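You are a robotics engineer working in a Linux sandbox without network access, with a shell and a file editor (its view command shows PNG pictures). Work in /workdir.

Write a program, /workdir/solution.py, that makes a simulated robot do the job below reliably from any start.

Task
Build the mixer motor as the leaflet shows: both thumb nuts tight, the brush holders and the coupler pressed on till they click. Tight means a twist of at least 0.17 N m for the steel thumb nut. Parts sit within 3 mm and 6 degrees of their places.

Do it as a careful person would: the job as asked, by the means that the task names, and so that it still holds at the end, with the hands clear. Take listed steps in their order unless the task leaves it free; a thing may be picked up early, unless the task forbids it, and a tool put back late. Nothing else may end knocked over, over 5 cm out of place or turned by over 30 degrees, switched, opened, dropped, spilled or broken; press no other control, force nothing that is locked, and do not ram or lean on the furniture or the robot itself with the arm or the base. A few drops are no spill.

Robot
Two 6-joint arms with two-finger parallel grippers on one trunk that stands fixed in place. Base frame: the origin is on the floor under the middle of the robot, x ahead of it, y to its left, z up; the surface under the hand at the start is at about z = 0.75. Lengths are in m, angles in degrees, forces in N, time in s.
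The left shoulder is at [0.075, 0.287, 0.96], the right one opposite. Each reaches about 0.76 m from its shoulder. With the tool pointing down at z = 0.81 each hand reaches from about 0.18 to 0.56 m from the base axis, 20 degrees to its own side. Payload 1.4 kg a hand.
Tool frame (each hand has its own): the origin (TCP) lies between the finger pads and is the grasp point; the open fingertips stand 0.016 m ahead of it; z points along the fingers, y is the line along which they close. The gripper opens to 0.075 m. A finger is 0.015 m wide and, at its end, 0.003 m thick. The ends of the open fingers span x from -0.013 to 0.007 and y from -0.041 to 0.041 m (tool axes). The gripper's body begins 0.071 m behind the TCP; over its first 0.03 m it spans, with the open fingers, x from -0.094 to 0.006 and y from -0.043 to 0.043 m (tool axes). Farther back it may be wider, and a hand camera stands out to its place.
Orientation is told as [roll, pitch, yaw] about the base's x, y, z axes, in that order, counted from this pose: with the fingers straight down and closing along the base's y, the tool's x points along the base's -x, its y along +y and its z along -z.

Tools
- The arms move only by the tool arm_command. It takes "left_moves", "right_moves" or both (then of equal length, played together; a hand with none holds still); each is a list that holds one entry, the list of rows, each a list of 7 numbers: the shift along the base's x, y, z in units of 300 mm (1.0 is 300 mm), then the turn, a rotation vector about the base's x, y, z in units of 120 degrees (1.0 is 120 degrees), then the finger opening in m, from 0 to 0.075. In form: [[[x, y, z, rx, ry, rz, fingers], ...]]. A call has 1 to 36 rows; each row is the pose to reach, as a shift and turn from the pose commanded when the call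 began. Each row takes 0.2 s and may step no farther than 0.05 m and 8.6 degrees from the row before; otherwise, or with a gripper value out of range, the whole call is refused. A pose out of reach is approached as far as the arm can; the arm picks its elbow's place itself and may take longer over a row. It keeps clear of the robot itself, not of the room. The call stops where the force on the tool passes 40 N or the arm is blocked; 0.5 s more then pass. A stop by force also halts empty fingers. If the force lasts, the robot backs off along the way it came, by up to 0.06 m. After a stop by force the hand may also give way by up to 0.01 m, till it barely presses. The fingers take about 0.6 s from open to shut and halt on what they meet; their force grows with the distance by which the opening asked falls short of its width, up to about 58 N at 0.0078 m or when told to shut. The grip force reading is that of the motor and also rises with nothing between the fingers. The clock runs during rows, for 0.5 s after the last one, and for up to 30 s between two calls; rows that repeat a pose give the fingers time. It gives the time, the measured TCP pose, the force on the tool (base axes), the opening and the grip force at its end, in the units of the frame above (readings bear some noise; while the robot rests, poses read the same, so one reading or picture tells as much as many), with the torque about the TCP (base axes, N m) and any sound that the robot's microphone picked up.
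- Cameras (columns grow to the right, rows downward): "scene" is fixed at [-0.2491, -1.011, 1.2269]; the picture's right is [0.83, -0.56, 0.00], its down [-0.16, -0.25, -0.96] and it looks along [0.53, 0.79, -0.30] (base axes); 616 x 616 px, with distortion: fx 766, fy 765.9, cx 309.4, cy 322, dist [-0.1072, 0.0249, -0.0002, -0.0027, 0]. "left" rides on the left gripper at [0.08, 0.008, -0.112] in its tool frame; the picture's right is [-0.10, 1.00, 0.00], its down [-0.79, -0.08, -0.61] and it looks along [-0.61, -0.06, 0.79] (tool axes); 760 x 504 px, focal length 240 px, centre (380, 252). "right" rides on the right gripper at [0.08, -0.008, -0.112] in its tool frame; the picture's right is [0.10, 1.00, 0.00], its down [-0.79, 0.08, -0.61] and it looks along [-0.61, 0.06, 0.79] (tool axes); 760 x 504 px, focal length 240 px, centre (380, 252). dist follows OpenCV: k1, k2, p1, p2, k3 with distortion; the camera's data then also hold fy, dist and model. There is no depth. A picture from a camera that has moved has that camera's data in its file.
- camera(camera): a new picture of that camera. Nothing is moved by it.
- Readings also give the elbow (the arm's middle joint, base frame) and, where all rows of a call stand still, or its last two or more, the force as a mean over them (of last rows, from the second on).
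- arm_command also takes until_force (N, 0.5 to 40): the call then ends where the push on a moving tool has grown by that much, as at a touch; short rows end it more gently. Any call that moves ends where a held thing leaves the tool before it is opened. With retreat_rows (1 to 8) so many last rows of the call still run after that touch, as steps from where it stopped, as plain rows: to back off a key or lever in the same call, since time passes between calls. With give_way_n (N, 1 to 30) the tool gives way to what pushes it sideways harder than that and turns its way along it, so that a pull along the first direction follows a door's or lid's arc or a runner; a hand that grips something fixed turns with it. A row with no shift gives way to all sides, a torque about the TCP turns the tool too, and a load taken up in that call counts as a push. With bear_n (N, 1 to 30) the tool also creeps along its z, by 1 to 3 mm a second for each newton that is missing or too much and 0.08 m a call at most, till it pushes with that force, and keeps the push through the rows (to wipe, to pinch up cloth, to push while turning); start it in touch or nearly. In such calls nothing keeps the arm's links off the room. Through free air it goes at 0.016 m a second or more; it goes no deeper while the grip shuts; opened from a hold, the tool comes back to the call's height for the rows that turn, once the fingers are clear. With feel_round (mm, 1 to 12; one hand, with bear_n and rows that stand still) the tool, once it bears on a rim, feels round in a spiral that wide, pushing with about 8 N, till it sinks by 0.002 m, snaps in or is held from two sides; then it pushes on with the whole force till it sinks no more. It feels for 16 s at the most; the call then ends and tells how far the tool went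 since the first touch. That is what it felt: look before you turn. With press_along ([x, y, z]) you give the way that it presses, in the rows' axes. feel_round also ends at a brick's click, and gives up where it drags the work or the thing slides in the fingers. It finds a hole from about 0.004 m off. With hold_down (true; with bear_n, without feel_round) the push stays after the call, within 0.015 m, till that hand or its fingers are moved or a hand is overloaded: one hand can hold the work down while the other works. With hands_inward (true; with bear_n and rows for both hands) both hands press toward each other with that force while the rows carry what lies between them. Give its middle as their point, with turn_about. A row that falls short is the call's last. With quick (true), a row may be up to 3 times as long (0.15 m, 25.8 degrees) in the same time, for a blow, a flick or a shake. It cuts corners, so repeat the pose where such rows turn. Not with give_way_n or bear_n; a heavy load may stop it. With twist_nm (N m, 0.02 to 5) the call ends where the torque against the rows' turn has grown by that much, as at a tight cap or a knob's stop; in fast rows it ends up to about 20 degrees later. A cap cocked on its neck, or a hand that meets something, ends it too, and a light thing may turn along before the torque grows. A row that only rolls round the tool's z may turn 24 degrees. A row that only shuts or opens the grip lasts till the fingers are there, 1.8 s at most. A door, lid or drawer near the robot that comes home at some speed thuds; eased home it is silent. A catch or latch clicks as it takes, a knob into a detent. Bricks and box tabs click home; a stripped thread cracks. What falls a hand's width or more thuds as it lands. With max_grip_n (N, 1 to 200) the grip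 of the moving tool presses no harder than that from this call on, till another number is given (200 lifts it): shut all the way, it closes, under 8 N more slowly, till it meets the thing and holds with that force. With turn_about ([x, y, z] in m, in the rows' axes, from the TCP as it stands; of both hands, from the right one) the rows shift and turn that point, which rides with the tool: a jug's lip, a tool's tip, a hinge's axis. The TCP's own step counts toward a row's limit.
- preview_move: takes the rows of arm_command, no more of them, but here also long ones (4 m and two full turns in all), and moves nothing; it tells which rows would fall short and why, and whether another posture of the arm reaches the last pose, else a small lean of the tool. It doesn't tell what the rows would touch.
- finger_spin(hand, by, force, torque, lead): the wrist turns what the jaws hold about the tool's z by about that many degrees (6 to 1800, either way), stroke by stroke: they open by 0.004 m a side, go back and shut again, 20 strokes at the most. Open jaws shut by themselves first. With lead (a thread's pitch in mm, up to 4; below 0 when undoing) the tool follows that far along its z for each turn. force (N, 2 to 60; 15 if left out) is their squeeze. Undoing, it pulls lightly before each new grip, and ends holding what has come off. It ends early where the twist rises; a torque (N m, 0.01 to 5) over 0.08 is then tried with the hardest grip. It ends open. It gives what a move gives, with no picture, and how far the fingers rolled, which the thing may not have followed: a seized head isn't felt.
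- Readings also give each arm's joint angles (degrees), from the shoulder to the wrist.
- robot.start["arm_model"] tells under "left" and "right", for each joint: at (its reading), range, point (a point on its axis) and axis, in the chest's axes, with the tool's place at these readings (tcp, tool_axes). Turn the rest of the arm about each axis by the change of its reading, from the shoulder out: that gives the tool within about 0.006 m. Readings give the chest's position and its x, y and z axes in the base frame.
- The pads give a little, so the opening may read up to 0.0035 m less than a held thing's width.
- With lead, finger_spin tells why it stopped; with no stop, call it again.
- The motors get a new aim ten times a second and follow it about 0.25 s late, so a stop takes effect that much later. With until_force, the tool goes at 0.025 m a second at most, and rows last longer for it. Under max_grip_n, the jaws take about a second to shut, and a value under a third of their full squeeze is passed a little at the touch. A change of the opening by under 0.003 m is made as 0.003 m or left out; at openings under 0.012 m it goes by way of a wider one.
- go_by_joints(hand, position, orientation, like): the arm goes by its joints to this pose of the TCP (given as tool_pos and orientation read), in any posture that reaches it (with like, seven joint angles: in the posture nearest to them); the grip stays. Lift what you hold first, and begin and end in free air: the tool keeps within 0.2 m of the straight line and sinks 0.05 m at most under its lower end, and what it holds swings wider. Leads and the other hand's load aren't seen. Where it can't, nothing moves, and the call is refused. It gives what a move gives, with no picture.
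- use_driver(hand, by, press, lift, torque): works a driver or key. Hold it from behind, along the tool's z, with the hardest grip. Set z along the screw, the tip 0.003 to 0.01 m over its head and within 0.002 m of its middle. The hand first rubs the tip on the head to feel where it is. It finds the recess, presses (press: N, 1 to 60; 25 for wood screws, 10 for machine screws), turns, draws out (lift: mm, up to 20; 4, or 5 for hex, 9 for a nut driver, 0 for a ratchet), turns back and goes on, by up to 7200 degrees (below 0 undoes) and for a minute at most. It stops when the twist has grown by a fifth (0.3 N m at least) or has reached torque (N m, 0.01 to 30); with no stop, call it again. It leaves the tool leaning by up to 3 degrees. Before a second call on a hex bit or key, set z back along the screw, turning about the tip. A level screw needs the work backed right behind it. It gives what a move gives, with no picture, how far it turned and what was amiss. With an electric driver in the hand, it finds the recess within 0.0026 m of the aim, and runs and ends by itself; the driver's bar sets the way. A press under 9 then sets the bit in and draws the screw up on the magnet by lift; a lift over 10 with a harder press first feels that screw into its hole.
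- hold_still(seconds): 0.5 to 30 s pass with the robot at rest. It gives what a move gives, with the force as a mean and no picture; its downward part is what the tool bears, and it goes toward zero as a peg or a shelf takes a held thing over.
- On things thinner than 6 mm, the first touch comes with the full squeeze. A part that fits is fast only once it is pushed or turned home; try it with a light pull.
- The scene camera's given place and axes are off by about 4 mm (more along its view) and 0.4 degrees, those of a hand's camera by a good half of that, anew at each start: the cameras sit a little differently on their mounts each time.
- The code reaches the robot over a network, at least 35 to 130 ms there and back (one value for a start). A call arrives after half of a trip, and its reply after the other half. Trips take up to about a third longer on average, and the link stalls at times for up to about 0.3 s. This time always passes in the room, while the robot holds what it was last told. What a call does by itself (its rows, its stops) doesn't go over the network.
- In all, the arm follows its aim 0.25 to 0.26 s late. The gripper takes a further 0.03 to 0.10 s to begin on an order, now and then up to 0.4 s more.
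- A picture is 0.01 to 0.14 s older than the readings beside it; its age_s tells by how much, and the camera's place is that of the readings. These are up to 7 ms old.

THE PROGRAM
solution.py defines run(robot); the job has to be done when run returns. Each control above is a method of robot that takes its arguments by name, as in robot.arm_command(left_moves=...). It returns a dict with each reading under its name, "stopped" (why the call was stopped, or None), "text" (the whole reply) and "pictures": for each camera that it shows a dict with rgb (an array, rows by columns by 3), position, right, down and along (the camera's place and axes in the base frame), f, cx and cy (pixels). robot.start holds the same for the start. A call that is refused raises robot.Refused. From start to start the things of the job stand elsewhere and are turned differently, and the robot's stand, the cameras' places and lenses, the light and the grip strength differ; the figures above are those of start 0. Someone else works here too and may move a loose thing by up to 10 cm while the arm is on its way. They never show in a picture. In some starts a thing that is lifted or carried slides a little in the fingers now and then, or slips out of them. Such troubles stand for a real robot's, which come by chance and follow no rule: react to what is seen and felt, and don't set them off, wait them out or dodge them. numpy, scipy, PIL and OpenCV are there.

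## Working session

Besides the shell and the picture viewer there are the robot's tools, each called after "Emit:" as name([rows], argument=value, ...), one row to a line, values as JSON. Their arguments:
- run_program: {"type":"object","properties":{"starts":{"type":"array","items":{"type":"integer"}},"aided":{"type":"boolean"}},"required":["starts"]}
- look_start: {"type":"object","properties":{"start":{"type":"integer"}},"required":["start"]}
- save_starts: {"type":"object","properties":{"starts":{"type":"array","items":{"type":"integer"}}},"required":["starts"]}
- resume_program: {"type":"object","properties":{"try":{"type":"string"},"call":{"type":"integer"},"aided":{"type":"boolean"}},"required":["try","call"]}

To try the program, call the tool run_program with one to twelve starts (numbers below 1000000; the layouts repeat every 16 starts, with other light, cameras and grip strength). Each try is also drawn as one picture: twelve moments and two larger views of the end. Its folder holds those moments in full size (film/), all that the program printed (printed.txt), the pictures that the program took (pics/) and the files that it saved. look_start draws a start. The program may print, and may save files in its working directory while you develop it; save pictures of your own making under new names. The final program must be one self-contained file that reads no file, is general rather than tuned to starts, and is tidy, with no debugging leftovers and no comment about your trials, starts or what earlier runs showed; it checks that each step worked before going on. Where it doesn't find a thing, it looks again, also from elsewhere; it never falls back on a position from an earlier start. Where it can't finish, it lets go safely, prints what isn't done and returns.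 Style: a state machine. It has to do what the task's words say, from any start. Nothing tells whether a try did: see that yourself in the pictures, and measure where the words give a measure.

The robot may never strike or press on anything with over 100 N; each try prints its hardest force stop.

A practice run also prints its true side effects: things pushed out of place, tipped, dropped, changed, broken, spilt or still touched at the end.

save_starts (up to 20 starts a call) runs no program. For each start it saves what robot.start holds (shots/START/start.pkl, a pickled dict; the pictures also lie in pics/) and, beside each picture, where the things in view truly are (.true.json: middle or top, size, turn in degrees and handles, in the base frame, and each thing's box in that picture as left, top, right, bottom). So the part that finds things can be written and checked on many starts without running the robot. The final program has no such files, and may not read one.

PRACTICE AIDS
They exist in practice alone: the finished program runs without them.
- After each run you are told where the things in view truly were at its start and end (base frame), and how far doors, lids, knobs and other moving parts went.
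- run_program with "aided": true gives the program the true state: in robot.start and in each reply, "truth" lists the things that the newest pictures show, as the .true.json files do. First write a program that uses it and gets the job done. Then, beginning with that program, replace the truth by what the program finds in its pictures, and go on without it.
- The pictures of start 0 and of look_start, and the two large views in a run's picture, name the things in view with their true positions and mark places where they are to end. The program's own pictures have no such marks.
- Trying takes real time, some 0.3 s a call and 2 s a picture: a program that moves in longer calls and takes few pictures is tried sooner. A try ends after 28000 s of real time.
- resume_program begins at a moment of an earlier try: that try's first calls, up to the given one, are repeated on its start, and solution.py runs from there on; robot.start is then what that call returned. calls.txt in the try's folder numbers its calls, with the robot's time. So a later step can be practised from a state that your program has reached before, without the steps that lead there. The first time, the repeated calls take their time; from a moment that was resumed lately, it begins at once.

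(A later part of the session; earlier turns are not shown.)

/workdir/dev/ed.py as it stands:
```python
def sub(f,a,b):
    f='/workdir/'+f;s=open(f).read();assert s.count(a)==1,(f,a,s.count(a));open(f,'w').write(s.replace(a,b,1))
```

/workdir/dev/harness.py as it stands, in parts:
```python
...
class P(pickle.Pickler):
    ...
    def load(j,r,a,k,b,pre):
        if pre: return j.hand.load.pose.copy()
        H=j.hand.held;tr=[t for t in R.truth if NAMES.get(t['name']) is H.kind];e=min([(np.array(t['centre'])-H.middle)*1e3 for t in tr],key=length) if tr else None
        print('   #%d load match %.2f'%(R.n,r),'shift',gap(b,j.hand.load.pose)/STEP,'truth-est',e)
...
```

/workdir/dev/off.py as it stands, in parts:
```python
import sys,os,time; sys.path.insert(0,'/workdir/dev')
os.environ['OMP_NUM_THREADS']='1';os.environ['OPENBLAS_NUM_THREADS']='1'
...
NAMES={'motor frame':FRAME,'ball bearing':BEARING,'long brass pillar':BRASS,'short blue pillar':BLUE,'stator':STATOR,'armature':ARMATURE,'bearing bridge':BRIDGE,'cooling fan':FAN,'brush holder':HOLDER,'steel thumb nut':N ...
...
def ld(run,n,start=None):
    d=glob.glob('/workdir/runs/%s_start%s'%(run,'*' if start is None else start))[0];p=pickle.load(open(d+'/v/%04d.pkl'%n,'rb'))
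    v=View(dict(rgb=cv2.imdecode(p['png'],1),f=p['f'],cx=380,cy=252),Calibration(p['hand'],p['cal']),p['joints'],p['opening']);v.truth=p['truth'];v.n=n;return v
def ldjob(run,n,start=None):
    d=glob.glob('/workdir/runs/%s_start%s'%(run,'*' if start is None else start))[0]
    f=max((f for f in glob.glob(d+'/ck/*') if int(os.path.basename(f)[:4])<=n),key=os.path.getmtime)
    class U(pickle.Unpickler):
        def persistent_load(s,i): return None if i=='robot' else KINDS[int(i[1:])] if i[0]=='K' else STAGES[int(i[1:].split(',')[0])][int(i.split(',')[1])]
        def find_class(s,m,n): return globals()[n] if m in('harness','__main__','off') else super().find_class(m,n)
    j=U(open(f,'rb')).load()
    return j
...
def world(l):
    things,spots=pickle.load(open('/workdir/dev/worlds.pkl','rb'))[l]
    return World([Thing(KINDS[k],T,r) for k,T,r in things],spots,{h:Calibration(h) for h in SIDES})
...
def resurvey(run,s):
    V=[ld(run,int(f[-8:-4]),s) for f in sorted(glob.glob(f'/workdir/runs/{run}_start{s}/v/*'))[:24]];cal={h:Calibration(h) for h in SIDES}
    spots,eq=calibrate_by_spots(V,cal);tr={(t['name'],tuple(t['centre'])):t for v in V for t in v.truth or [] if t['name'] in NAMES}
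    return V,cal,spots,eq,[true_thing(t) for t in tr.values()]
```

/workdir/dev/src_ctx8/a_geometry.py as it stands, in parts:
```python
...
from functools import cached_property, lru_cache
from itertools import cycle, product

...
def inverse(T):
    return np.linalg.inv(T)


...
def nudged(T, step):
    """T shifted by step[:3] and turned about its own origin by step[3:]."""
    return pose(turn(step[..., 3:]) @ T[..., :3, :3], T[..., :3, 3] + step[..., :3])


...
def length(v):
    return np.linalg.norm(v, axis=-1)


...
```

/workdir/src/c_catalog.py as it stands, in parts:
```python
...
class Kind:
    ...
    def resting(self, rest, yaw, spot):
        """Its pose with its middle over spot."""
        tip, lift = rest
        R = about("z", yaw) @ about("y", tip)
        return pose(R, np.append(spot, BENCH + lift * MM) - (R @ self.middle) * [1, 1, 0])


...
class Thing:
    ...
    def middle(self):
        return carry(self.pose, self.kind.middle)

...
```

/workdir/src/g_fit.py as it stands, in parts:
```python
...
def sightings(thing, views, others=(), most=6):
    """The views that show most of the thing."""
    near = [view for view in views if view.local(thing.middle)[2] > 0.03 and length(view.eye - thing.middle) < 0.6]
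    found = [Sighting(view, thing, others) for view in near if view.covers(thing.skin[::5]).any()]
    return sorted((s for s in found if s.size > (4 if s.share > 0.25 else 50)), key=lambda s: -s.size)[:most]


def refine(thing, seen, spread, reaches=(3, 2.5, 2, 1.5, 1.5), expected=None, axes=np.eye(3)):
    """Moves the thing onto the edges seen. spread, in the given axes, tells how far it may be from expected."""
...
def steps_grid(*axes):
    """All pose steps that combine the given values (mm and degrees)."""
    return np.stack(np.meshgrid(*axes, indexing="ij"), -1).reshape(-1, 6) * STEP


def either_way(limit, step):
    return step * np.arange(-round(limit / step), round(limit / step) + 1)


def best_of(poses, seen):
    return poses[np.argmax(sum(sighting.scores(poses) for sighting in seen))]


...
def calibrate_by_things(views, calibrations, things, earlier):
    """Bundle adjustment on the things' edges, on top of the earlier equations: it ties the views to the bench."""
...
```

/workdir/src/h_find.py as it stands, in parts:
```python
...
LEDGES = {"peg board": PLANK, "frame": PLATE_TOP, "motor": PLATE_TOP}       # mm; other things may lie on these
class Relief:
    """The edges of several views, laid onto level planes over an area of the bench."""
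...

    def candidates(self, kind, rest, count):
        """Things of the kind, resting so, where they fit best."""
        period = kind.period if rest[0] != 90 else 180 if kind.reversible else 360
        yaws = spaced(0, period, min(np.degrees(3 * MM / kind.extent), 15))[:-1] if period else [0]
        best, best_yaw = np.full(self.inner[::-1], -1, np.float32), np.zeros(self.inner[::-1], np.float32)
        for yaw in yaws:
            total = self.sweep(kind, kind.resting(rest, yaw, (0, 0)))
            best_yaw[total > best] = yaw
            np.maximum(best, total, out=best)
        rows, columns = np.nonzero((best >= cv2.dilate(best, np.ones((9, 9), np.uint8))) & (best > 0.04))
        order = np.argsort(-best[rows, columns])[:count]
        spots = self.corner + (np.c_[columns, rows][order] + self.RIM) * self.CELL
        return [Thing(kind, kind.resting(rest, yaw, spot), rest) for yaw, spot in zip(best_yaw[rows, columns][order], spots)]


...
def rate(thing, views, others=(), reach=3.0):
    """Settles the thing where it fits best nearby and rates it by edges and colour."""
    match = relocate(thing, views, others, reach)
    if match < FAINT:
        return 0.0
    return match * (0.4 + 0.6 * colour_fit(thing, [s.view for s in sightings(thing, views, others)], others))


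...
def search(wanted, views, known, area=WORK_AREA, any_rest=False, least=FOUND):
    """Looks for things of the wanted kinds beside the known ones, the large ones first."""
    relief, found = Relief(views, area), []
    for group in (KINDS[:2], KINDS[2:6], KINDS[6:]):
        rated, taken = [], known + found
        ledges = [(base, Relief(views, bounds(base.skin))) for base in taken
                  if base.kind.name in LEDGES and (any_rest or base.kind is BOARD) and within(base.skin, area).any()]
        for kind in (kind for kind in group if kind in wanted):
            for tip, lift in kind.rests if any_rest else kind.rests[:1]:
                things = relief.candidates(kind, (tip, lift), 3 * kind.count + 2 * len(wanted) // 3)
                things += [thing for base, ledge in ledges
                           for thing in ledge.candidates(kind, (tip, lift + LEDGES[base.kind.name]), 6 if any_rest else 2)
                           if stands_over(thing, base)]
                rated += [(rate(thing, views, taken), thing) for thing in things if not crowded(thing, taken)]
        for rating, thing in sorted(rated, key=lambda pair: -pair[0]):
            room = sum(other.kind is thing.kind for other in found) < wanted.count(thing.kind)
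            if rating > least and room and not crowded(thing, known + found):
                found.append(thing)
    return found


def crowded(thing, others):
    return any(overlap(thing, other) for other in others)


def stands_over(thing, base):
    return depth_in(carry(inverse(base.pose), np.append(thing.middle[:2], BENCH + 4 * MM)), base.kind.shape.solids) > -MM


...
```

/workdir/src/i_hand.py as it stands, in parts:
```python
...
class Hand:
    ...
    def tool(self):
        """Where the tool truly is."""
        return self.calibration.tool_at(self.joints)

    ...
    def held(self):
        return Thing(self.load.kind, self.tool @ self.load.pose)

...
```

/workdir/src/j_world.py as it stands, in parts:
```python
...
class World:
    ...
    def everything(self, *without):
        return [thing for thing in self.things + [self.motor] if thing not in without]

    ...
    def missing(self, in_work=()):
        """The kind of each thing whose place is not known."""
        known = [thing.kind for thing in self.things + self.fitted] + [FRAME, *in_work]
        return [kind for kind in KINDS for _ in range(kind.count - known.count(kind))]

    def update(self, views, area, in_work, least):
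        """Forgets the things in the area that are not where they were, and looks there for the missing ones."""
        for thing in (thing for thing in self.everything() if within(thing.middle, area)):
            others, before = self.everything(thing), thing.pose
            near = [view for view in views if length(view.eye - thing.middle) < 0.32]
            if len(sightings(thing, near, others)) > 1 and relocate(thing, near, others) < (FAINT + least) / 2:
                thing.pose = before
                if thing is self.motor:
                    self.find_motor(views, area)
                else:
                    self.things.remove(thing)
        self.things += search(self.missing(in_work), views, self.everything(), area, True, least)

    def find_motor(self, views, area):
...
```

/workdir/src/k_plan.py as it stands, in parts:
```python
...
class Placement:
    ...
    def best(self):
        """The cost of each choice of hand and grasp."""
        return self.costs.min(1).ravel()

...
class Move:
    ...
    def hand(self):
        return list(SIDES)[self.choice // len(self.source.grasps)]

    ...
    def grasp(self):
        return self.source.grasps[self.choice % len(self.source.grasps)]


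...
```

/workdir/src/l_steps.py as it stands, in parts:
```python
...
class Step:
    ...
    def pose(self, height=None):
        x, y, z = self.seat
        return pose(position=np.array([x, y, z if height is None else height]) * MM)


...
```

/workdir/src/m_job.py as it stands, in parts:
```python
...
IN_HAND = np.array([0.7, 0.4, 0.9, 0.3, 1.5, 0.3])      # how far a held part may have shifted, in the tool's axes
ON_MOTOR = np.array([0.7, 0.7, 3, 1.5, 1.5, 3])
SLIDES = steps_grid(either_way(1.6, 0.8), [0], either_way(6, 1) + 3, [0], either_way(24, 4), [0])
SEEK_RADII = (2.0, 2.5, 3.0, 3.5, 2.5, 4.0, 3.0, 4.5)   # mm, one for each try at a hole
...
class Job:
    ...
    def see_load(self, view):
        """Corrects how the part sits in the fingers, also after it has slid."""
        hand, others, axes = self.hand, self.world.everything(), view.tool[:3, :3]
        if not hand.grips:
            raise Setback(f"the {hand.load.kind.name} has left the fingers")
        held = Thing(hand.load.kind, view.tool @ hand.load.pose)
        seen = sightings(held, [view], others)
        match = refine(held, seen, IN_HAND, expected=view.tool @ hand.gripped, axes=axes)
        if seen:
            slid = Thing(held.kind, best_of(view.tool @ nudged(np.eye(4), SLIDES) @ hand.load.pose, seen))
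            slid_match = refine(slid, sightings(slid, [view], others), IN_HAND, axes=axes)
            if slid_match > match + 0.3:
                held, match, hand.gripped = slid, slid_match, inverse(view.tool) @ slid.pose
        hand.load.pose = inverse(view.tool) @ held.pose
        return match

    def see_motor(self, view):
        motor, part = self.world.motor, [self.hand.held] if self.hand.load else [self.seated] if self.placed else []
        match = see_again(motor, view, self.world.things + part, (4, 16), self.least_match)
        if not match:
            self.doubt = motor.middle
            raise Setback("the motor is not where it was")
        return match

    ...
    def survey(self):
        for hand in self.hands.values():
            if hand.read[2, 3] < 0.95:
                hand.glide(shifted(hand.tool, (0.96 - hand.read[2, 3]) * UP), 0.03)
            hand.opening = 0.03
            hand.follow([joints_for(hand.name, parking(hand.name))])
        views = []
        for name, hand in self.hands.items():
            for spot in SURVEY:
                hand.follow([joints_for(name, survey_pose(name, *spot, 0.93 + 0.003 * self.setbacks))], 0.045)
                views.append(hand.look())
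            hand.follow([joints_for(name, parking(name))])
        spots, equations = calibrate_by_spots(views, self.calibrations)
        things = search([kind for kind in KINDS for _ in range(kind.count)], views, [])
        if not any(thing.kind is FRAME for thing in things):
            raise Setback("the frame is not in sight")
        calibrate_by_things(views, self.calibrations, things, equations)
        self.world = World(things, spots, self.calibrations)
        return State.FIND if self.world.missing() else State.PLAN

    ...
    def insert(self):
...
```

```bash
cd /workdir; cat > /tmp/e4.py <<'E'
import sys; sys.path.insert(0,'/workdir/dev')
from ed import sub
sub('src/a_geometry.py',"from itertools import cycle, product","from itertools import cycle, islice, product")
sub('src/h_find.py','''    def candidates(self, kind, rest, count):
        """Things of the kind, resting so, where they fit best."""''','''    def candidates(self, kind, rest, taken):
        """Things of the kind, resting so, at free places where they fit; the best first."""''')
sub('src/h_find.py',"order = np.argsort(-best[rows, columns])[:count]","order = np.argsort(-best[rows, columns])[:60]")
sub('src/h_find.py','''        return [Thing(kind, kind.resting(rest, yaw, spot), rest) for yaw, spot in zip(best_yaw[rows, columns][order], spots)]
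''','''        things = (Thing(kind, kind.resting(rest, yaw, spot), rest) for yaw, spot in zip(best_yaw[rows, columns][order], spots))
        return (thing for thing in things if not crowded(thing, taken))
''')
sub('src/h_find.py','''                things = relief.candidates(kind, (tip, lift), 3 * kind.count + 2 * len(wanted) // 3)
                things += [thing for base, ledge in ledges
                           for thing in ledge.candidates(kind, (tip, lift + LEDGES[base.kind.name]), 6 if any_rest else 2)
                           if stands_over(thing, base)]
                rated += [(rate(thing, views, taken), thing) for thing in things if not crowded(thing, taken)]
''','''                things = list(islice(relief.candidates(kind, (tip, lift), taken), 5 + len(wanted) // 3))
                for base, ledge in ledges:
                    on_ledge = ledge.candidates(kind, (tip, lift + LEDGES[base.kind.name]), taken)
                    things += islice((thing for thing in on_ledge if stands_over(thing, base)), 2)
                rated += [(rate(thing, views, taken), thing) for thing in things]
''')
sub('src/h_find.py','''def crowded(thing, others):''','''def lacking(kinds):
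    """The kind of each thing of the job that is not among these."""
    return [kind for kind in KINDS for _ in range(kind.count - kinds.count(kind))]


def crowded(thing, others):''')
sub('src/j_world.py','''        known = [thing.kind for thing in self.things + self.fitted] + [FRAME, *in_work]
        return [kind for kind in KINDS for _ in range(kind.count - known.count(kind))]
''','''        return lacking([thing.kind for thing in self.things + self.fitted] + [FRAME, *in_work])
''')
sub('src/j_world.py','''        self.things += search(self.missing(in_work), views, self.everything(), area, True, least)
''','''        for thing in search(self.missing(in_work), views, self.everything(), area, True, least):
            self.things.append(thing)
            self.clutter = self.clutter[length(self.clutter[:, :2] - thing.middle[:2]) > thing.kind.radius + 0.005]
''')
sub('src/m_job.py','''        things = search([kind for kind in KINDS for _ in range(kind.count)], views, [])
''','''        things = search(lacking([]), views, [])
''')
sub('src/m_job.py','''        calibrate_by_things(views, self.calibrations, things, equations)
''','''        calibrate_by_things(views, self.calibrations, things, equations)
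        things += search(lacking([thing.kind for thing in things]), views, things, any_rest=True)
''')
sub('src/h_find.py','''    relief, found = Relief(views, area), []
    for group in (KINDS[:2], KINDS[2:6], KINDS[6:]):
''','''    relief, found = wanted and Relief(views, area), []
    for group in (group for group in (KINDS[:2], KINDS[2:6], KINDS[6:]) if set(group) & set(wanted)):
''')
E
python3 /tmp/e4.py; cat > dev/t7.py <<'E'
from off import *
for a in sys.argv[1:]:
    run,s=a.split(':');s=int(s);t0=time.time();V,cal,spots,eq,T=resurvey(run,s)
    F=search(lacking([]),V,[]);n=len(F);calibrate_by_things(V,cal,F,eq);F+=search(lacking([t.kind for t in F]),V,F,any_rest=True)
    e=[min([length(t.middle-f.middle) for f in F if f.kind is t.kind]+[1]) for t in T]
    print(a,n,len(F),'worst %.1f %s'%(max(e)*1e3,T[np.argmax(e)].kind.name),'%.0fs'%(time.time()-t0),flush=True)
E
(python3 dev/t7.py 029:49 029:48 029:50 029:51 028:40 028:41 028:42 028:43 >/tmp/o1 2>&1 & python3 dev/t7.py 029:58 029:52 029:53 029:54 028:44 028:45 028:46 028:47 > /tmp/o2 2>&1; wait); cat /tmp/o1 /tmp/o2
```

```text
029:49 16 17 worst 0.8 fan 19s
029:48 17 17 worst 1.4 brush holder 16s
029:50 17 17 worst 1.2 brush holder 16s
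029:51 17 17 worst 1.0 bridge 15s
028:40 17 17 worst 1.0 brush holder 15s
028:41 17 17 worst 1.6 frame 16s
028:42 17 17 worst 1.6 stator 17s
028:43 17 17 worst 1.9 bearing 17s
029:58 16 17 worst 1.1 stator 17s
029:52 17 17 worst 1.2 armature 17s
029:53 17 17 worst 1.4 bearing 15s
029:54 17 17 worst 1.0 bearing 16s
028:44 17 17 worst 1.3 bridge 16s
028:45 17 17 worst 1.2 bridge 16s
028:46 17 17 worst 1.2 bridge 16s
028:47 17 17 worst 1.0 bridge 17s
```

```bash
cd /workdir; cat > dev/t8.py <<'E'
from off import *
import re
for a in sys.argv[1:]:
    run,s=a.split(':');s=int(s);txt=open(f'/workdir/runs/{run}_start{s}/out.txt').read()
    for n0,n in re.findall(r'== #(\d+) (?:INSERT|SET_DOWN).*\n(?:.*UNSETTLED.*\n)?\s+#(\d+) load match',txt):
        j=ldjob(run,int(n0),s);v=ld(run,int(n),s);h=j.hand
        if not h.load: continue
        others,axes=j.world.everything(),v.tool[:3,:3];held=Thing(h.load.kind,v.tool@h.load.pose);seen=sightings(held,[v],others)
        m=refine(held,seen,IN_HAND,expected=v.tool@h.gripped,axes=axes)
        slid=Thing(held.kind,best_of(v.tool@nudged(np.eye(4),SLIDES)@h.load.pose,seen));m2=refine(slid,sightings(slid,[v],others),IN_HAND,axes=axes)
        tr=[np.array(t['centre']) for t in v.truth if NAMES.get(t['name']) is held.kind]
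        e=lambda t:min([((c-t.middle)@axes*1e3).round(1) for c in tr],key=length)
        if tr and (m2>m+.08 or m<.25 or length(e(held))>3.5): print(a,n,held.kind.name,j.move.grasp.pitch,'%.2f %.2f'%(m,m2),e(held),e(slid),(gap(h.load.pose,inverse(v.tool)@slid.pose)/STEP)[[0,2,4]].round(1),flush=True)
E
(python3 dev/t8.py 029:49 029:48 029:50 029:51 028:41 028:42 028:43 >/tmp/o1 2>&1 & python3 dev/t8.py 029:58 029:52 029:53 029:54 028:44 028:45 028:47 > /tmp/o2 2>&1; wait); cat /tmp/o1 /tmp/o2
```

```text
029:49 165 blue pillar 0 0.52 0.69 [-0.9  0.9  0.5] [ 0.8  0.8 -1.2] [-3.1  1.1 -3. ]
029:49 303 brush holder 16 0.59 0.68 [ 0.9 -1.1  0.1] [ 3.1 -1.3 -2.9] [-2.2  3.1 -4.4]
029:49 326 brush holder 56 0.55 0.67 [ 0.4 -0.4 -0.5] [ 2.1 -0.4 -3. ] [-1.6  3.4  0.2]
029:49 441 brush holder -8 0.42 0.62 [0.7 2.5 0.2] [ 0.9  2.5 -1.5] [-0.2  1.9  8. ]
029:49 467 brush holder 56 0.62 0.72 [-0.8 -0.2  0.2] [ 0.5 -0.1 -1.7] [-1.9  2.2 -0.4]
029:49 490 brush holder 8 0.28 0.45 [-0.4  1.2 -0.2] [ 2.3  0.9 -4. ] [-3.4  4.3 -4.4]
029:48 151 bearing -12 0.09 0.49 [1.2 1.1 3.4] [ 2.1  1.  -3.5] [-1.2  7.  -8.8]
029:48 190 brush holder -44 0.11 0.58 [-0.1  0.3  0.1] [-0.8  0.3  2.8] [ 1.6 -2.2  7.5]
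029:48 287 brush holder -44 0.61 0.70 [-1.8  1.  -1.3] [-3.3  0.9 -1.7] [2.8 1.1 8.6]
029:48 309 brush holder 8 0.36 0.45 [-0.2  0.7  0.3] [ 0.9  1.1 -1.1] [-1.6  1.  -0.1]
029:48 366 brass pillar 16 0.43 0.56 [-0.5 -0.6  0.2] [ 0.4 -0.6 -0. ] [-1.4 -0.1  1. ]
029:48 482 blue pillar 0 0.54 0.66 [ 0.1 -0.7 -0.6] [ 1.  -0.7 -1.5] [-1.4  1.2 -3.6]
029:48 1077 coupler -4 0.39 0.72 [-1.1 -0.4  0.3] [-2.  -0.5  2.1] [ 0.5 -2.5 -4.2]
029:50 490 blue pillar 16 0.31 0.47 [ 0.1 -1.  -0.2] [ 0.6 -0.9  0.2] [-0.2 -0.6  3.5]
029:50 587 blue pillar -48 0.52 0.63 [ 0.1 -0.5 -0.8] [ 0.3 -0.4 -0.5] [-0.8 -0.9 -0. ]
029:50 907 coupler 0 0.46 0.69 [-0.1 -0.7  0.7] [-0.5 -0.8  1.2] [-0.4 -1.4 -4.8]
029:51 328 brass pillar 0 0.38 0.83 [ 0.9 -0.5 -0.4] [ 1.6 -0.6 -2.9] [-0.8  2.9 -0.1]
029:51 398 stator 0 0.43 0.52 [0.7 0.4 1.7] [ 1.   0.3 -0. ] [-1.3  3.9 -3.2]
029:51 528 blue pillar 24 0.53 0.65 [ 1.4 -1.   0.1] [ 1.9 -1.  -1.2] [-0.3  0.8  4.1]
028:41 77 blue pillar 0 0.75 0.80 [ 1.  -3.6 -2. ] [ 2.7 -3.4 -4.7] [-1.6  3.  -0.6]
028:41 137 brush holder -44 0.36 0.54 [0.9 1.3 2.8] [1.5 1.1 1. ] [-0.1  2.8  3.4]
028:41 181 brush holder -44 0.53 0.62 [2.1 1.  1.1] [ 2.6  1.  -0.5] [-0.1  2.6  3.2]
028:41 342 blue pillar 0 0.04 0.66 [0.3 0.7 3.4] [ 2.1  0.6 -1.5] [-1.8  5.1 -0.6]
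028:41 451 thumb nut 0 0.48 0.59 [-1.6 -2.1  0.2] [-1.1 -2.  -0.1] [-0.2  0.2  4.8]
028:41 492 thumb nut 0 0.44 0.58 [ 1.5  0.5 -0.2] [ 2.4  0.6 -1.1] [-0.3  1.   5. ]
028:41 798 coupler 0 0.48 0.60 [-0.2 -0.9  1.8] [-0.5 -0.8  1.8] [-1.  -0.4 -7.9]
028:42 329 brush holder 0 0.53 0.63 [-2.   0.7 -0.7] [ 0.5  0.8 -4.2] [-2.4  4.  -3.4]
028:42 572 blue pillar 28 0.08 0.59 [-0.9  1.2  0.5] [-0.3  1.2  0.4] [-0.4 -0.4  4.4]
028:42 871 coupler 0 0.26 0.36 [ 2.2 -0.2  0.5] [-0.7  0.2  4. ] [ 3.6 -3.2  7.3]
028:43 63 brush holder 0 0.59 0.69 [ 0.4 -0.5 -0.4] [ 2.2 -0.4 -2.8] [-2.5  2.4 -2.7]
028:43 104 thumb nut 0 0.51 0.69 [-0.3  1.2 -0.2] [ 2.1  1.1 -3.4] [-3.1  3.1 -3.7]
028:43 228 bearing -16 0.45 0.54 [-0.8 -0.1 -1.3] [ 1.2 -0.3 -3. ] [-2.7  1.5 -8.5]
028:43 312 brush holder 12 0.30 0.43 [-1.6  0.5  0.6] [ 2.   0.3 -4.2] [-5.3  4.6 -7.2]
028:43 339 brass pillar 4 0.59 0.71 [-0.4 -0.  -0. ] [ 1.  -0.1 -2.1] [-1.8  2.1 -0.5]
028:43 431 blue pillar 0 0.59 0.70 [-0.5  0.  -0.6] [ 0.9 -0.  -2.6] [-1.7  2.  -0.2]
028:43 804 coupler 12 0.41 0.56 [0.3 0.6 2.8] [0.9 0.7 1.4] [ -2.2   0.8 -11.4]
029:58 918 blue pillar 28 0.51 0.61 [-1.3  0.9  0.1] [-0.8  0.9 -1.2] [-0.2  0.6  4.1]
029:58 1332 coupler -4 0.30 0.47 [ 0.  -0.5  0.5] [-0.9 -0.3  2.7] [ 2.7 -2.2  7.6]
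029:52 490 blue pillar -8 0.61 0.61 [ 1.2 -1.6 -3. ] [ 1.2 -1.6 -3. ] [ 0.1 -0.1  0.3]
029:52 898 coupler 0 0.37 0.62 [-0.4 -0.4 -0.4] [-1.3 -0.4  1.5] [ 0.7 -2.2 -4.6]
029:53 328 brush holder -4 0.42 0.50 [-0.9 -1.1 -0.7] [ 0.4 -1.  -2.6] [-1.6  2.   0.4]
029:53 450 brass pillar 8 0.33 0.73 [ 2.2 -0.2 -0.2] [ 1.6 -0.2 -0.9] [0.7 0.9 0.1]
029:53 507 armature 32 0.29 0.42 [ 0.1 -0.2 -0.4] [ 0.7 -0.2 -0.8] [-2.3  1.5 -1.5]
029:53 839 thumb nut 4 0.22 0.66 [-1.  -0.5  1.4] [ 0.9 -0.5 -2.5] [-2.2  4.7 -4.7]
029:53 1099 coupler -4 0.39 0.63 [-1.6  0.5 -0.5] [-2.2  0.5  0.6] [ 0.5 -1.5 -4.4]
029:54 81 coupler 0 0.37 0.65 [ 0.3 -0.6  1. ] [-0.7 -0.7  2.6] [ 0.4 -2.3 -4.5]
029:54 98 bridge 0 0.54 0.63 [ 0.8 -0.1 -0.1] [ 2.1 -0.  -1.8] [-1.8  1.2 -1.1]
029:54 308 brush holder -8 0.53 0.56 [4.2 1.  2.8] [3.8 1.  3.5] [-0.1 -0.9  8.5]
028:44 380 brush holder -8 0.50 0.59 [ 0.7 -0.6  0.4] [ 1.1 -0.7 -0.4] [-0.4  1.1  8.3]
028:44 883 coupler 0 0.41 0.64 [-1.2 -0.2  0.7] [-2.1 -0.2  2.4] [ 0.2 -2.4 -4.5]
028:45 240 brush holder -44 0.33 0.52 [ 1.3  1.5 -1.8] [ 1.5  1.6 -1.1] [-0.6 -1.3  0.2]
028:45 259 brush holder 4 0.42 0.56 [ 0.4 -1.   0.6] [ 1.7 -0.9 -0.9] [-1.7  0.9  0. ]
028:45 295 brass pillar 0 0.14 0.79 [-2.2  0.6 -0.2] [-0.6  0.1  0.7] [-1.8 -1.1 -0.2]
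028:45 574 thumb nut 4 0.62 0.70 [-1.8  0.1  0.4] [-0.1 -0.1 -2.2] [-2.1  2.9 -4.1]
028:45 756 coupler 0 0.21 0.43 [ 0.6 -0.2 -0. ] [-0.1 -0.4  1.2] [ 0.7 -1.5 -4.4]
028:47 114 brush holder 56 0.58 0.70 [ 0.5 -0.1  0.1] [ 2.4 -0.1 -3. ] [-1.6  4.3 -0.6]
028:47 273 stator 0 0.52 0.60 [-1.3  0.2  0.4] [-1.6  0.2  0.4] [ 1.2 -0.4 -0.2]
028:47 341 blue pillar 20 0.35 0.43 [ 0.6 -0.7 -0.4] [ 1.2 -0.8 -2.7] [0.1 1.9 4.3]
028:47 747 coupler 24 0.41 0.23 [ 3.6 -0.6 -0.3] [ 5.1 -0.7 -9.2] [ -3.3   9.2 -12.1]
```

```bash
cd /workdir; cat > /tmp/e5.py <<'E'
import sys; sys.path.insert(0,'/workdir/dev')
from ed import sub
s=open('/workdir/src/m_job.py').read();i=s.index("        held = Thing(hand.load.kind, view.tool @ hand.load.pose)\n");j=s.index("    def see_motor")
sub('src/m_job.py',s[i:j],'''        kind, last, gripped = hand.load.kind, view.tool @ hand.load.pose, view.tool @ hand.gripped
        seen, fits = sightings(Thing(kind, last), [view], others), []
        slid = best_of(view.tool @ nudged(hand.gripped, SLIDES), seen) if seen else last
        for start, expected, handicap in ((last, gripped, 0), (slid, gripped, 0.05), (slid, slid, 0.3)):
            held = Thing(kind, start)
            match = refine(held, sightings(held, [view], others), IN_HAND, expected=expected, axes=axes)
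            fits.append((match - handicap, held.pose, expected))
        match, *poses = max(fits, key=lambda fit: fit[0])
        hand.load.pose, hand.gripped = inverse(view.tool) @ poses
        return match

''')
sub('src/m_job.py',"view.tool @ nudged(hand.gripped, SLIDES)","view.tool @ nudged(np.eye(4), SLIDES) @ hand.gripped")
sub('src/m_job.py',"SLIDES = steps_grid(either_way(1.6, 0.8), [0], either_way(6, 1) + 3, [0], either_way(24, 4), [0])","SLIDES = steps_grid([0], [-0.7, 0, 0.7], either_way(7.5, 0.75) + 3, [0], either_way(24, 3), [0])")
E
python3 /tmp/e5.py; cat > dev/t8.py <<'E'
from off import *
import re
E=[]
for a in sys.argv[1:]:
    run,s=a.split(':');s=int(s);txt=open(f'/workdir/runs/{run}_start{s}/out.txt').read()
    for n0,n in re.findall(r'== #(\d+) (?:INSERT|SET_DOWN).*\n(?:.*UNSETTLED.*\n)?\s+#(\d+) load match',txt):
        j=ldjob(run,int(n0),s);v=ld(run,int(n),s);h=j.hand
        if not h.load: continue
        axes=v.tool[:3,:3];b=h.load.pose.copy();g=h.gripped.copy();m=j.see_load(v)
        tr=[np.array(t['centre']) for t in v.truth if NAMES.get(t['name']) is h.load.kind]
        e=lambda P:min([((c-Thing(h.load.kind,v.tool@P).middle)@axes*1e3).round(1) for c in tr],key=length)
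        if tr: E.append([*e(b),*e(h.load.pose)])
        if tr and (m<.25 or length(e(h.load.pose))>3 or not np.allclose(g,h.gripped)): print(a,n,h.load.kind.name,j.move.grasp.pitch,'%.2f'%m,e(b),e(h.load.pose),(gap(b,h.load.pose)/STEP)[[0,2,4]].round(1),'' if np.allclose(g,h.gripped) else 'SLID',flush=True)
print(len(E),np.mean(E,0),np.std(E,0))
E
(python3 dev/t8.py 029:49 029:48 029:50 029:51 028:41 028:42 028:43 >/tmp/o1 2>&1 & python3 dev/t8.py 029:58 029:52 029:53 029:54 028:44 028:45 028:47 > /tmp/o2 2>&1; wait); cat /tmp/o1 /tmp/o2
```

```text
029:51 908 fan 16 0.39 [-0.7 -1.   3.2] [-0.9 -1.   3.2] [ 0.1 -0.  -0.3] 
028:41 77 blue pillar 0 0.75 [ 1.2 -3.4 -1.7] [ 1.  -3.6 -2. ] [-0.   0.3 -0.9] 
028:41 137 brush holder -44 0.36 [0.9 1.4 3.4] [0.9 1.3 2.8] [0.2 0.7 0.8] 
028:42 469 stator 32 0.55 [2.9 0.4 1.5] [2.9 0.4 1.4] [ 0.  -0.   0.3] 
028:43 247 brush holder 56 0.68 [ 1.3  0.1 -2.2] [ 1.  -0.2 -2.9] [0.3 0.7 0. ] 
154 [ 0.1  -0.05  0.1   0.19 -0.07  0.07] [1.03 0.89 1.06 0.95 0.89 0.96]
029:52 490 blue pillar -8 0.61 [ 1.2 -1.8 -3.1] [ 1.2 -1.6 -3. ] [ 0.1 -0.1  0.3] 
029:54 308 brush holder -8 0.53 [3.7 0.7 2.7] [4.2 1.  2.8] [-0.5 -0.1 -0.4] 
028:45 756 coupler 0 0.21 [ 1.3 -0.1 -0.2] [ 0.6 -0.2 -0. ] [ 0.5 -0.2 -1. ] 
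028:47 747 coupler 24 0.41 [ 3.6 -0.7 -0.6] [ 3.6 -0.6 -0.3] [-0.2 -0.2 -1.2] 
159 [-0.03 -0.05  0.05  0.   -0.07  0.13] [1.08 0.71 0.81 0.99 0.72 0.79]
```

```bash
cd /workdir; wc -l src/*.py; cat solution.py; cat dev/cfg.py; cat dev/harness.py
```

```text
    92 src/a_geometry.py
   124 src/b_shape.py
   156 src/c_catalog.py
   136 src/d_arm.py
   122 src/e_view.py
   112 src/f_calibrate.py
   164 src/g_fit.py
   155 src/h_find.py
   190 src/i_hand.py
   182 src/j_world.py
   251 src/k_plan.py
   221 src/l_steps.py
   503 src/m_job.py
  2408 total
import sys; sys.path.insert(0,'/workdir/dev')
from harness import run
def hook(job,R): return R.t>2400
# dev harness: logs, checkpoints, truth comparison. solution.py stub: from harness import run
import sys,os,time,re,glob,traceback,io; sys.path.insert(0,'/workdir/dev')
os.environ['OMP_NUM_THREADS']='1';os.environ['OPENBLAS_NUM_THREADS']='1'
import lib,build,pickle; build.load(globals())
np.set_printoptions(suppress=True,precision=2,linewidth=200);cv2.setNumThreads(1)
NAMES={'motor frame':FRAME,'ball bearing':BEARING,'long brass pillar':BRASS,'short blue pillar':BLUE,'stator':STATOR,'armature':ARMATURE,'bearing bridge':BRIDGE,'cooling fan':FAN,'brush holder':HOLDER,'steel thumb nut':NUT,'black coupler':COUPLER,'peg board':BOARD}
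STD=('left_','right_','chest','t:')
class Proxy:
    def __init__(s,robot): s.r=robot;s.start=robot.start;s.Refused=robot.Refused;s.n=0;s.truth={};s.t=0;s.job=None;s.last=None;s.log=[]
    def __getattr__(s,name):
        def call(**k):
            r=getattr(s.r,name)(**k);s.n+=1;s.last=r;s.t=r.get('t',s.t)
            if r.get('truth'): s.truth=r['truth']
            extra=[l for l in r['text'].split('\n') if l.strip() and not l.startswith(STD)]
            if name!='camera' and (r.get('stopped') or name!='arm_command' or any('joints allow' not in l for l in extra)): print('   #%d'%s.n,name,{a:b for a,b in k.items() if 'moves' not in a},r.get('stopped'),[l[:400] for l in extra if 'joints allow' not in l])
            return r
        return call
def ident(o):
    if isinstance(o,Proxy): return 'robot'
    if isinstance(o,Kind) and o in KINDS: return 'K%d'%KINDS.index(o)
    if isinstance(o,Step):
        for i,st in enumerate(STAGES):
            if o in st: return 'S%d,%d'%(i,st.index(o))
class P(pickle.Pickler):
    def persistent_id(s,o): return ident(o)
def load_job(f,robot):
    class U(pickle.Unpickler):
        def persistent_load(s,i): return robot if i=='robot' else KINDS[int(i[1:])] if i[0]=='K' else STAGES[int(i[1:].split(',')[0])][int(i.split(',')[1])]
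        def find_class(s,m,n): return globals()[n] if m in('harness','__main__','off') else super().find_class(m,n)
    return U(open(f,'rb')).load()
def truth_in_frame(R,kinds=None):
    f=[t for t in R.truth if t['name']=='motor frame']
    if not f: return 'no frame in view'
    f=f[0];F=pose(about('z',f['yaw']),[*f['centre'][:2],.75]);out=[]
    for t in R.truth:
        p=carry(inverse(F),np.array(t['centre']))*1e3
        if t is not f and abs(p[0])<62 and abs(p[1])<45 and (kinds is None or NAMES.get(t['name']) in kinds): out.append('%s (%.1f %.1f z0 %.1f) t%s y%d'%(t['name'].split()[-1],p[0],p[1],p[2]-t['size'][2]*500,t['tilt'],wrap(t['yaw']-f['yaw'])))
    return 'frame %s %s t%s: '%(f['centre'][:2],f['yaw'],f['tilt'])+'; '.join(out)
def wrapm(cls,name,after):
    f=getattr(cls,name)
    def g(self,*a,**k):
        b=after(self,None,a,k,None,True);r=f(self,*a,**k);after(self,r,a,k,b,False);return r
    setattr(cls,name,g)
def install(R):
    def send(h,r,a,k,b,pre):
        if pre: return (h.command.copy(),h.read.copy())
        R.log.append(dict(n=R.n,t=R.t,hand=h.name,c0=b[0],r0=b[1],rows=np.array(a[0][-3:]),c=h.command,r=h.read,F=h.force,w=h.width,load=h.load.kind.name if h.load else None,state=R.job.state.name))
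        if R.job.state.name=='TIGHTEN' and len(a[0])==4 and np.allclose(a[0][0],a[0][3]): print('   #%d twist %.2f lag %.1f'%(R.n,h.twist,np.degrees(gap(h.read,h.command)[5])))
    wrapm(Hand,'send',send)
    def feel(h,r,a,k,b,pre):
        if not pre: print('   #%d work'%R.n,a[1:],'at',(inverse(R.job.world.motor.pose)@h.held.pose)[:3,3]*1e3 if h.load else h.tool[2,3]*1e3-750,'miss',gap(h.tool,a[0])/STEP,'F',h.force)
    wrapm(Hand,'work_to',feel)
    def arr(h,r,a,k,b,pre):
        if not pre: print('   #%d arrive miss'%R.n,gap(h.tool,a[0])/STEP)
    wrapm(Hand,'arrive',arr)
    def fing(h,r,a,k,b,pre):
        if not pre and R.job.state.name!='TIGHTEN': print('   #%d fingers %.1f -> %.1f'%(R.n,a[0]*1e3,h.width*1e3),R.last[h.name+'_finger_force'])
    wrapm(Hand,'set_fingers',fing)
    def look(h,v,a,k,b,pre):
        if pre: return R.n
        if R.n>b+1: print('   #%d UNSETTLED look'%R.n,R.n-b)
        v.n=R.n;R.view=v;os.makedirs('v',exist_ok=True)
        pickle.dump(dict(png=cv2.imencode('.png',v.rgb)[1],f=v.focal,hand=v.hand,joints=v.joints,opening=v.opening,cal=h.calibration.values,truth=R.truth,state=R.job.state.name),open('v/%04d.pkl'%R.n,'wb'))
    wrapm(Hand,'look',look)
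    def load(j,r,a,k,b,pre):
        if pre: return j.hand.load.pose.copy()
        H=j.hand.held;tr=[t for t in R.truth if NAMES.get(t['name']) is H.kind];e=min([(np.array(t['centre'])-H.middle)*1e3 for t in tr],key=length) if tr else None
        print('   #%d load match %.2f'%(R.n,r),'shift',gap(b,j.hand.load.pose)/STEP,'truth-est',e)
    wrapm(Job,'see_load',load)
    def mot(j,r,a,k,b,pre):
        if pre: return j.world.motor.pose.copy()
        tr=[t for t in R.truth if t['name']=='motor frame'];print('   #%d motor match %.2f'%(R.n,r),'shift',gap(b,j.world.motor.pose)/STEP,'part at',j.hand.load and (inverse(j.world.motor.pose)@j.hand.held.pose)[:3,3]*1e3,j.hand.load and truth_in_frame(R,[j.hand.load.kind]).split(':')[-1])
    wrapm(Job,'see_motor',mot)
    def fitd(j,r,a,k,b,pre):
        if not pre: print('   #%d FITTED'%R.n,j.step.kind.name,len(a[0]),'match %.2f'%r,j.offset is not None and j.offset*1e3,truth_in_frame(R,[j.step.kind]).split(':')[-1])
    wrapm(Job,'see_placed',fitd)
    def push(h,r,a,k,b,pre):
        if not pre: print('   #%d push'%R.n,a[2],'at',(inverse(R.job.world.motor.pose)@h.held.pose)[:3,3]*1e3,'miss',gap(h.tool,a[0])/STEP,'F',h.force)
    wrapm(Hand,'push',push)
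    def take(j,r,a,k,b,pre):
        if pre: return
        H=j.hand.held;tr=[t for t in R.truth if NAMES.get(t['name']) is H.kind];e=min([(np.array(t['centre'])-H.middle)*1e3 for t in tr],key=length) if tr else None
        print('   #%d TAKEN miss'%R.n,gap(j.hand.tool,a[0])/STEP,'truth-est',e)
    wrapm(Job,'take',take)
    sa=globals()['see_again']
    def see(thing,view,others,reaches,least):
        b=thing.pose.copy();m=sa(thing,view,others,reaches,least)
        if thing is not R.job.world.motor:
            tr=[t for t in R.truth if NAMES.get(t['name']) is thing.kind];e=min([(np.array(t['centre'])-thing.middle)*1e3 for t in tr],key=length) if tr else None
            print('   #%d SEEN'%R.n,thing.kind.name,'match %.2f'%m,'shift',gap(b,thing.pose)/STEP,'truth-est',e)
        return m
    globals()['see_again']=see
    def upd(w,r,a,k,b,pre):
        if pre: return list(w.things)
        print('   #%d UPDATE lost'%R.n,[(t.kind.name,t.middle) for t in b if t not in w.things],'found',[(t.kind.name,t.middle,t.rest) for t in w.things if t not in b],'missing',[k.name for k in w.missing()])
        print('      truth',[(t['name'],t['centre'],t['tilt']) for t in R.truth if t['name'] in NAMES and t['centre'][2]<.83 and min(length(u.middle-t['centre']) for u in w.everything())>.005 and length((w.motor.middle-t['centre'])[:2])>.045])
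    wrapm(World,'update',upd)
def show(job,R,tag='',kinds=None,look=True):
    h=job.hand;F=h.force;txt=[l[:300] for l in h.text.split('\n') if l.strip() and not l.startswith(STD) and 'joints allow' not in l]
    if look: h.look()
    p=carry(inverse(job.world.motor.pose),h.held.pose[:3,3] if h.load else h.tool[:3,3])*1e3
    print('#%d %s'%(R.n,tag),'est',p,'cmd-read',gap(h.read,h.command)/STEP,'F',F,'w %.1f'%(h.width*1e3),truth_in_frame(R,kinds))
def run(robot):
    out=sys.stdout;sys.stdout=open('out.txt','w',buffering=1);R=Proxy(robot);cfg={}
    exec(open('/workdir/dev/cfg.py').read(),globals(),cfg);globals().update(cfg)
    start=int(os.getcwd().split('start')[-1].split('_')[0].split('/')[0]);job=None
    if robot.start.get('t',0)>0 or 't' not in robot.start:
        f=cfg['RESUME'];f=f[start] if isinstance(f,dict) else f;later=f[2:];f=glob.glob('/workdir/runs/%s_start%d/ck/%04d_*'%(f[0],start,f[1]));f=max(f,key=os.path.getmtime);job=load_job(f,R);R.n=int(os.path.basename(f).split('_')[0]);print('resumed',f)
        if later:
            R.n=later[0]
            for h in job.hands.values(): h.note(robot.start);h.forget_command()
    else: job=Job(R)
    R.job=job;install(R);os.makedirs('ck',exist_ok=True);t0=time.time()
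    try:
        while job.state is not State.END:
            st=job.state;m=job.move
            with open('ck/%04d_%s.pkl'%(R.n,st.name),'wb') as f: P(f).dump(job)
            print('== #%d %s t=%.0f real=%.0f cpu=%.0f'%(R.n,st.name,R.t,time.time()-t0,time.process_time()),'%s %s pitch %d pinch %d cost %.1f %s -> %s'%(m.source.thing.kind.name,m.hand,m.grasp.pitch,PINCHES[m.source.thing.kind].index(m.grasp.pinch),m.cost,(m.source.thing.middle,m.source.thing.rest),job.step.seat if job.step else (m.target.thing.middle,m.target.thing.rest)) if st is State.PICK else '')
            if cfg.get('hook') and cfg['hook'](job,R): break
            job.advance()
            if st.name in('RELEASE','HAUL') and R.truth: print('   TRUTH',truth_in_frame(R,[job.step.kind] if job.move and job.step else []))
            if os.path.exists('/workdir/STOP') or os.path.exists('STOP'): break
    except Exception: traceback.print_exc(file=sys.stdout);print(traceback.format_exc()[-600:],file=out)
    pickle.dump(R.log,open('moves.pkl','wb'));print('end',job.state,'left',sum(map(len,job.stages)),'t',R.t,'calls',R.n,'real',round(time.time()-t0),file=out)
```

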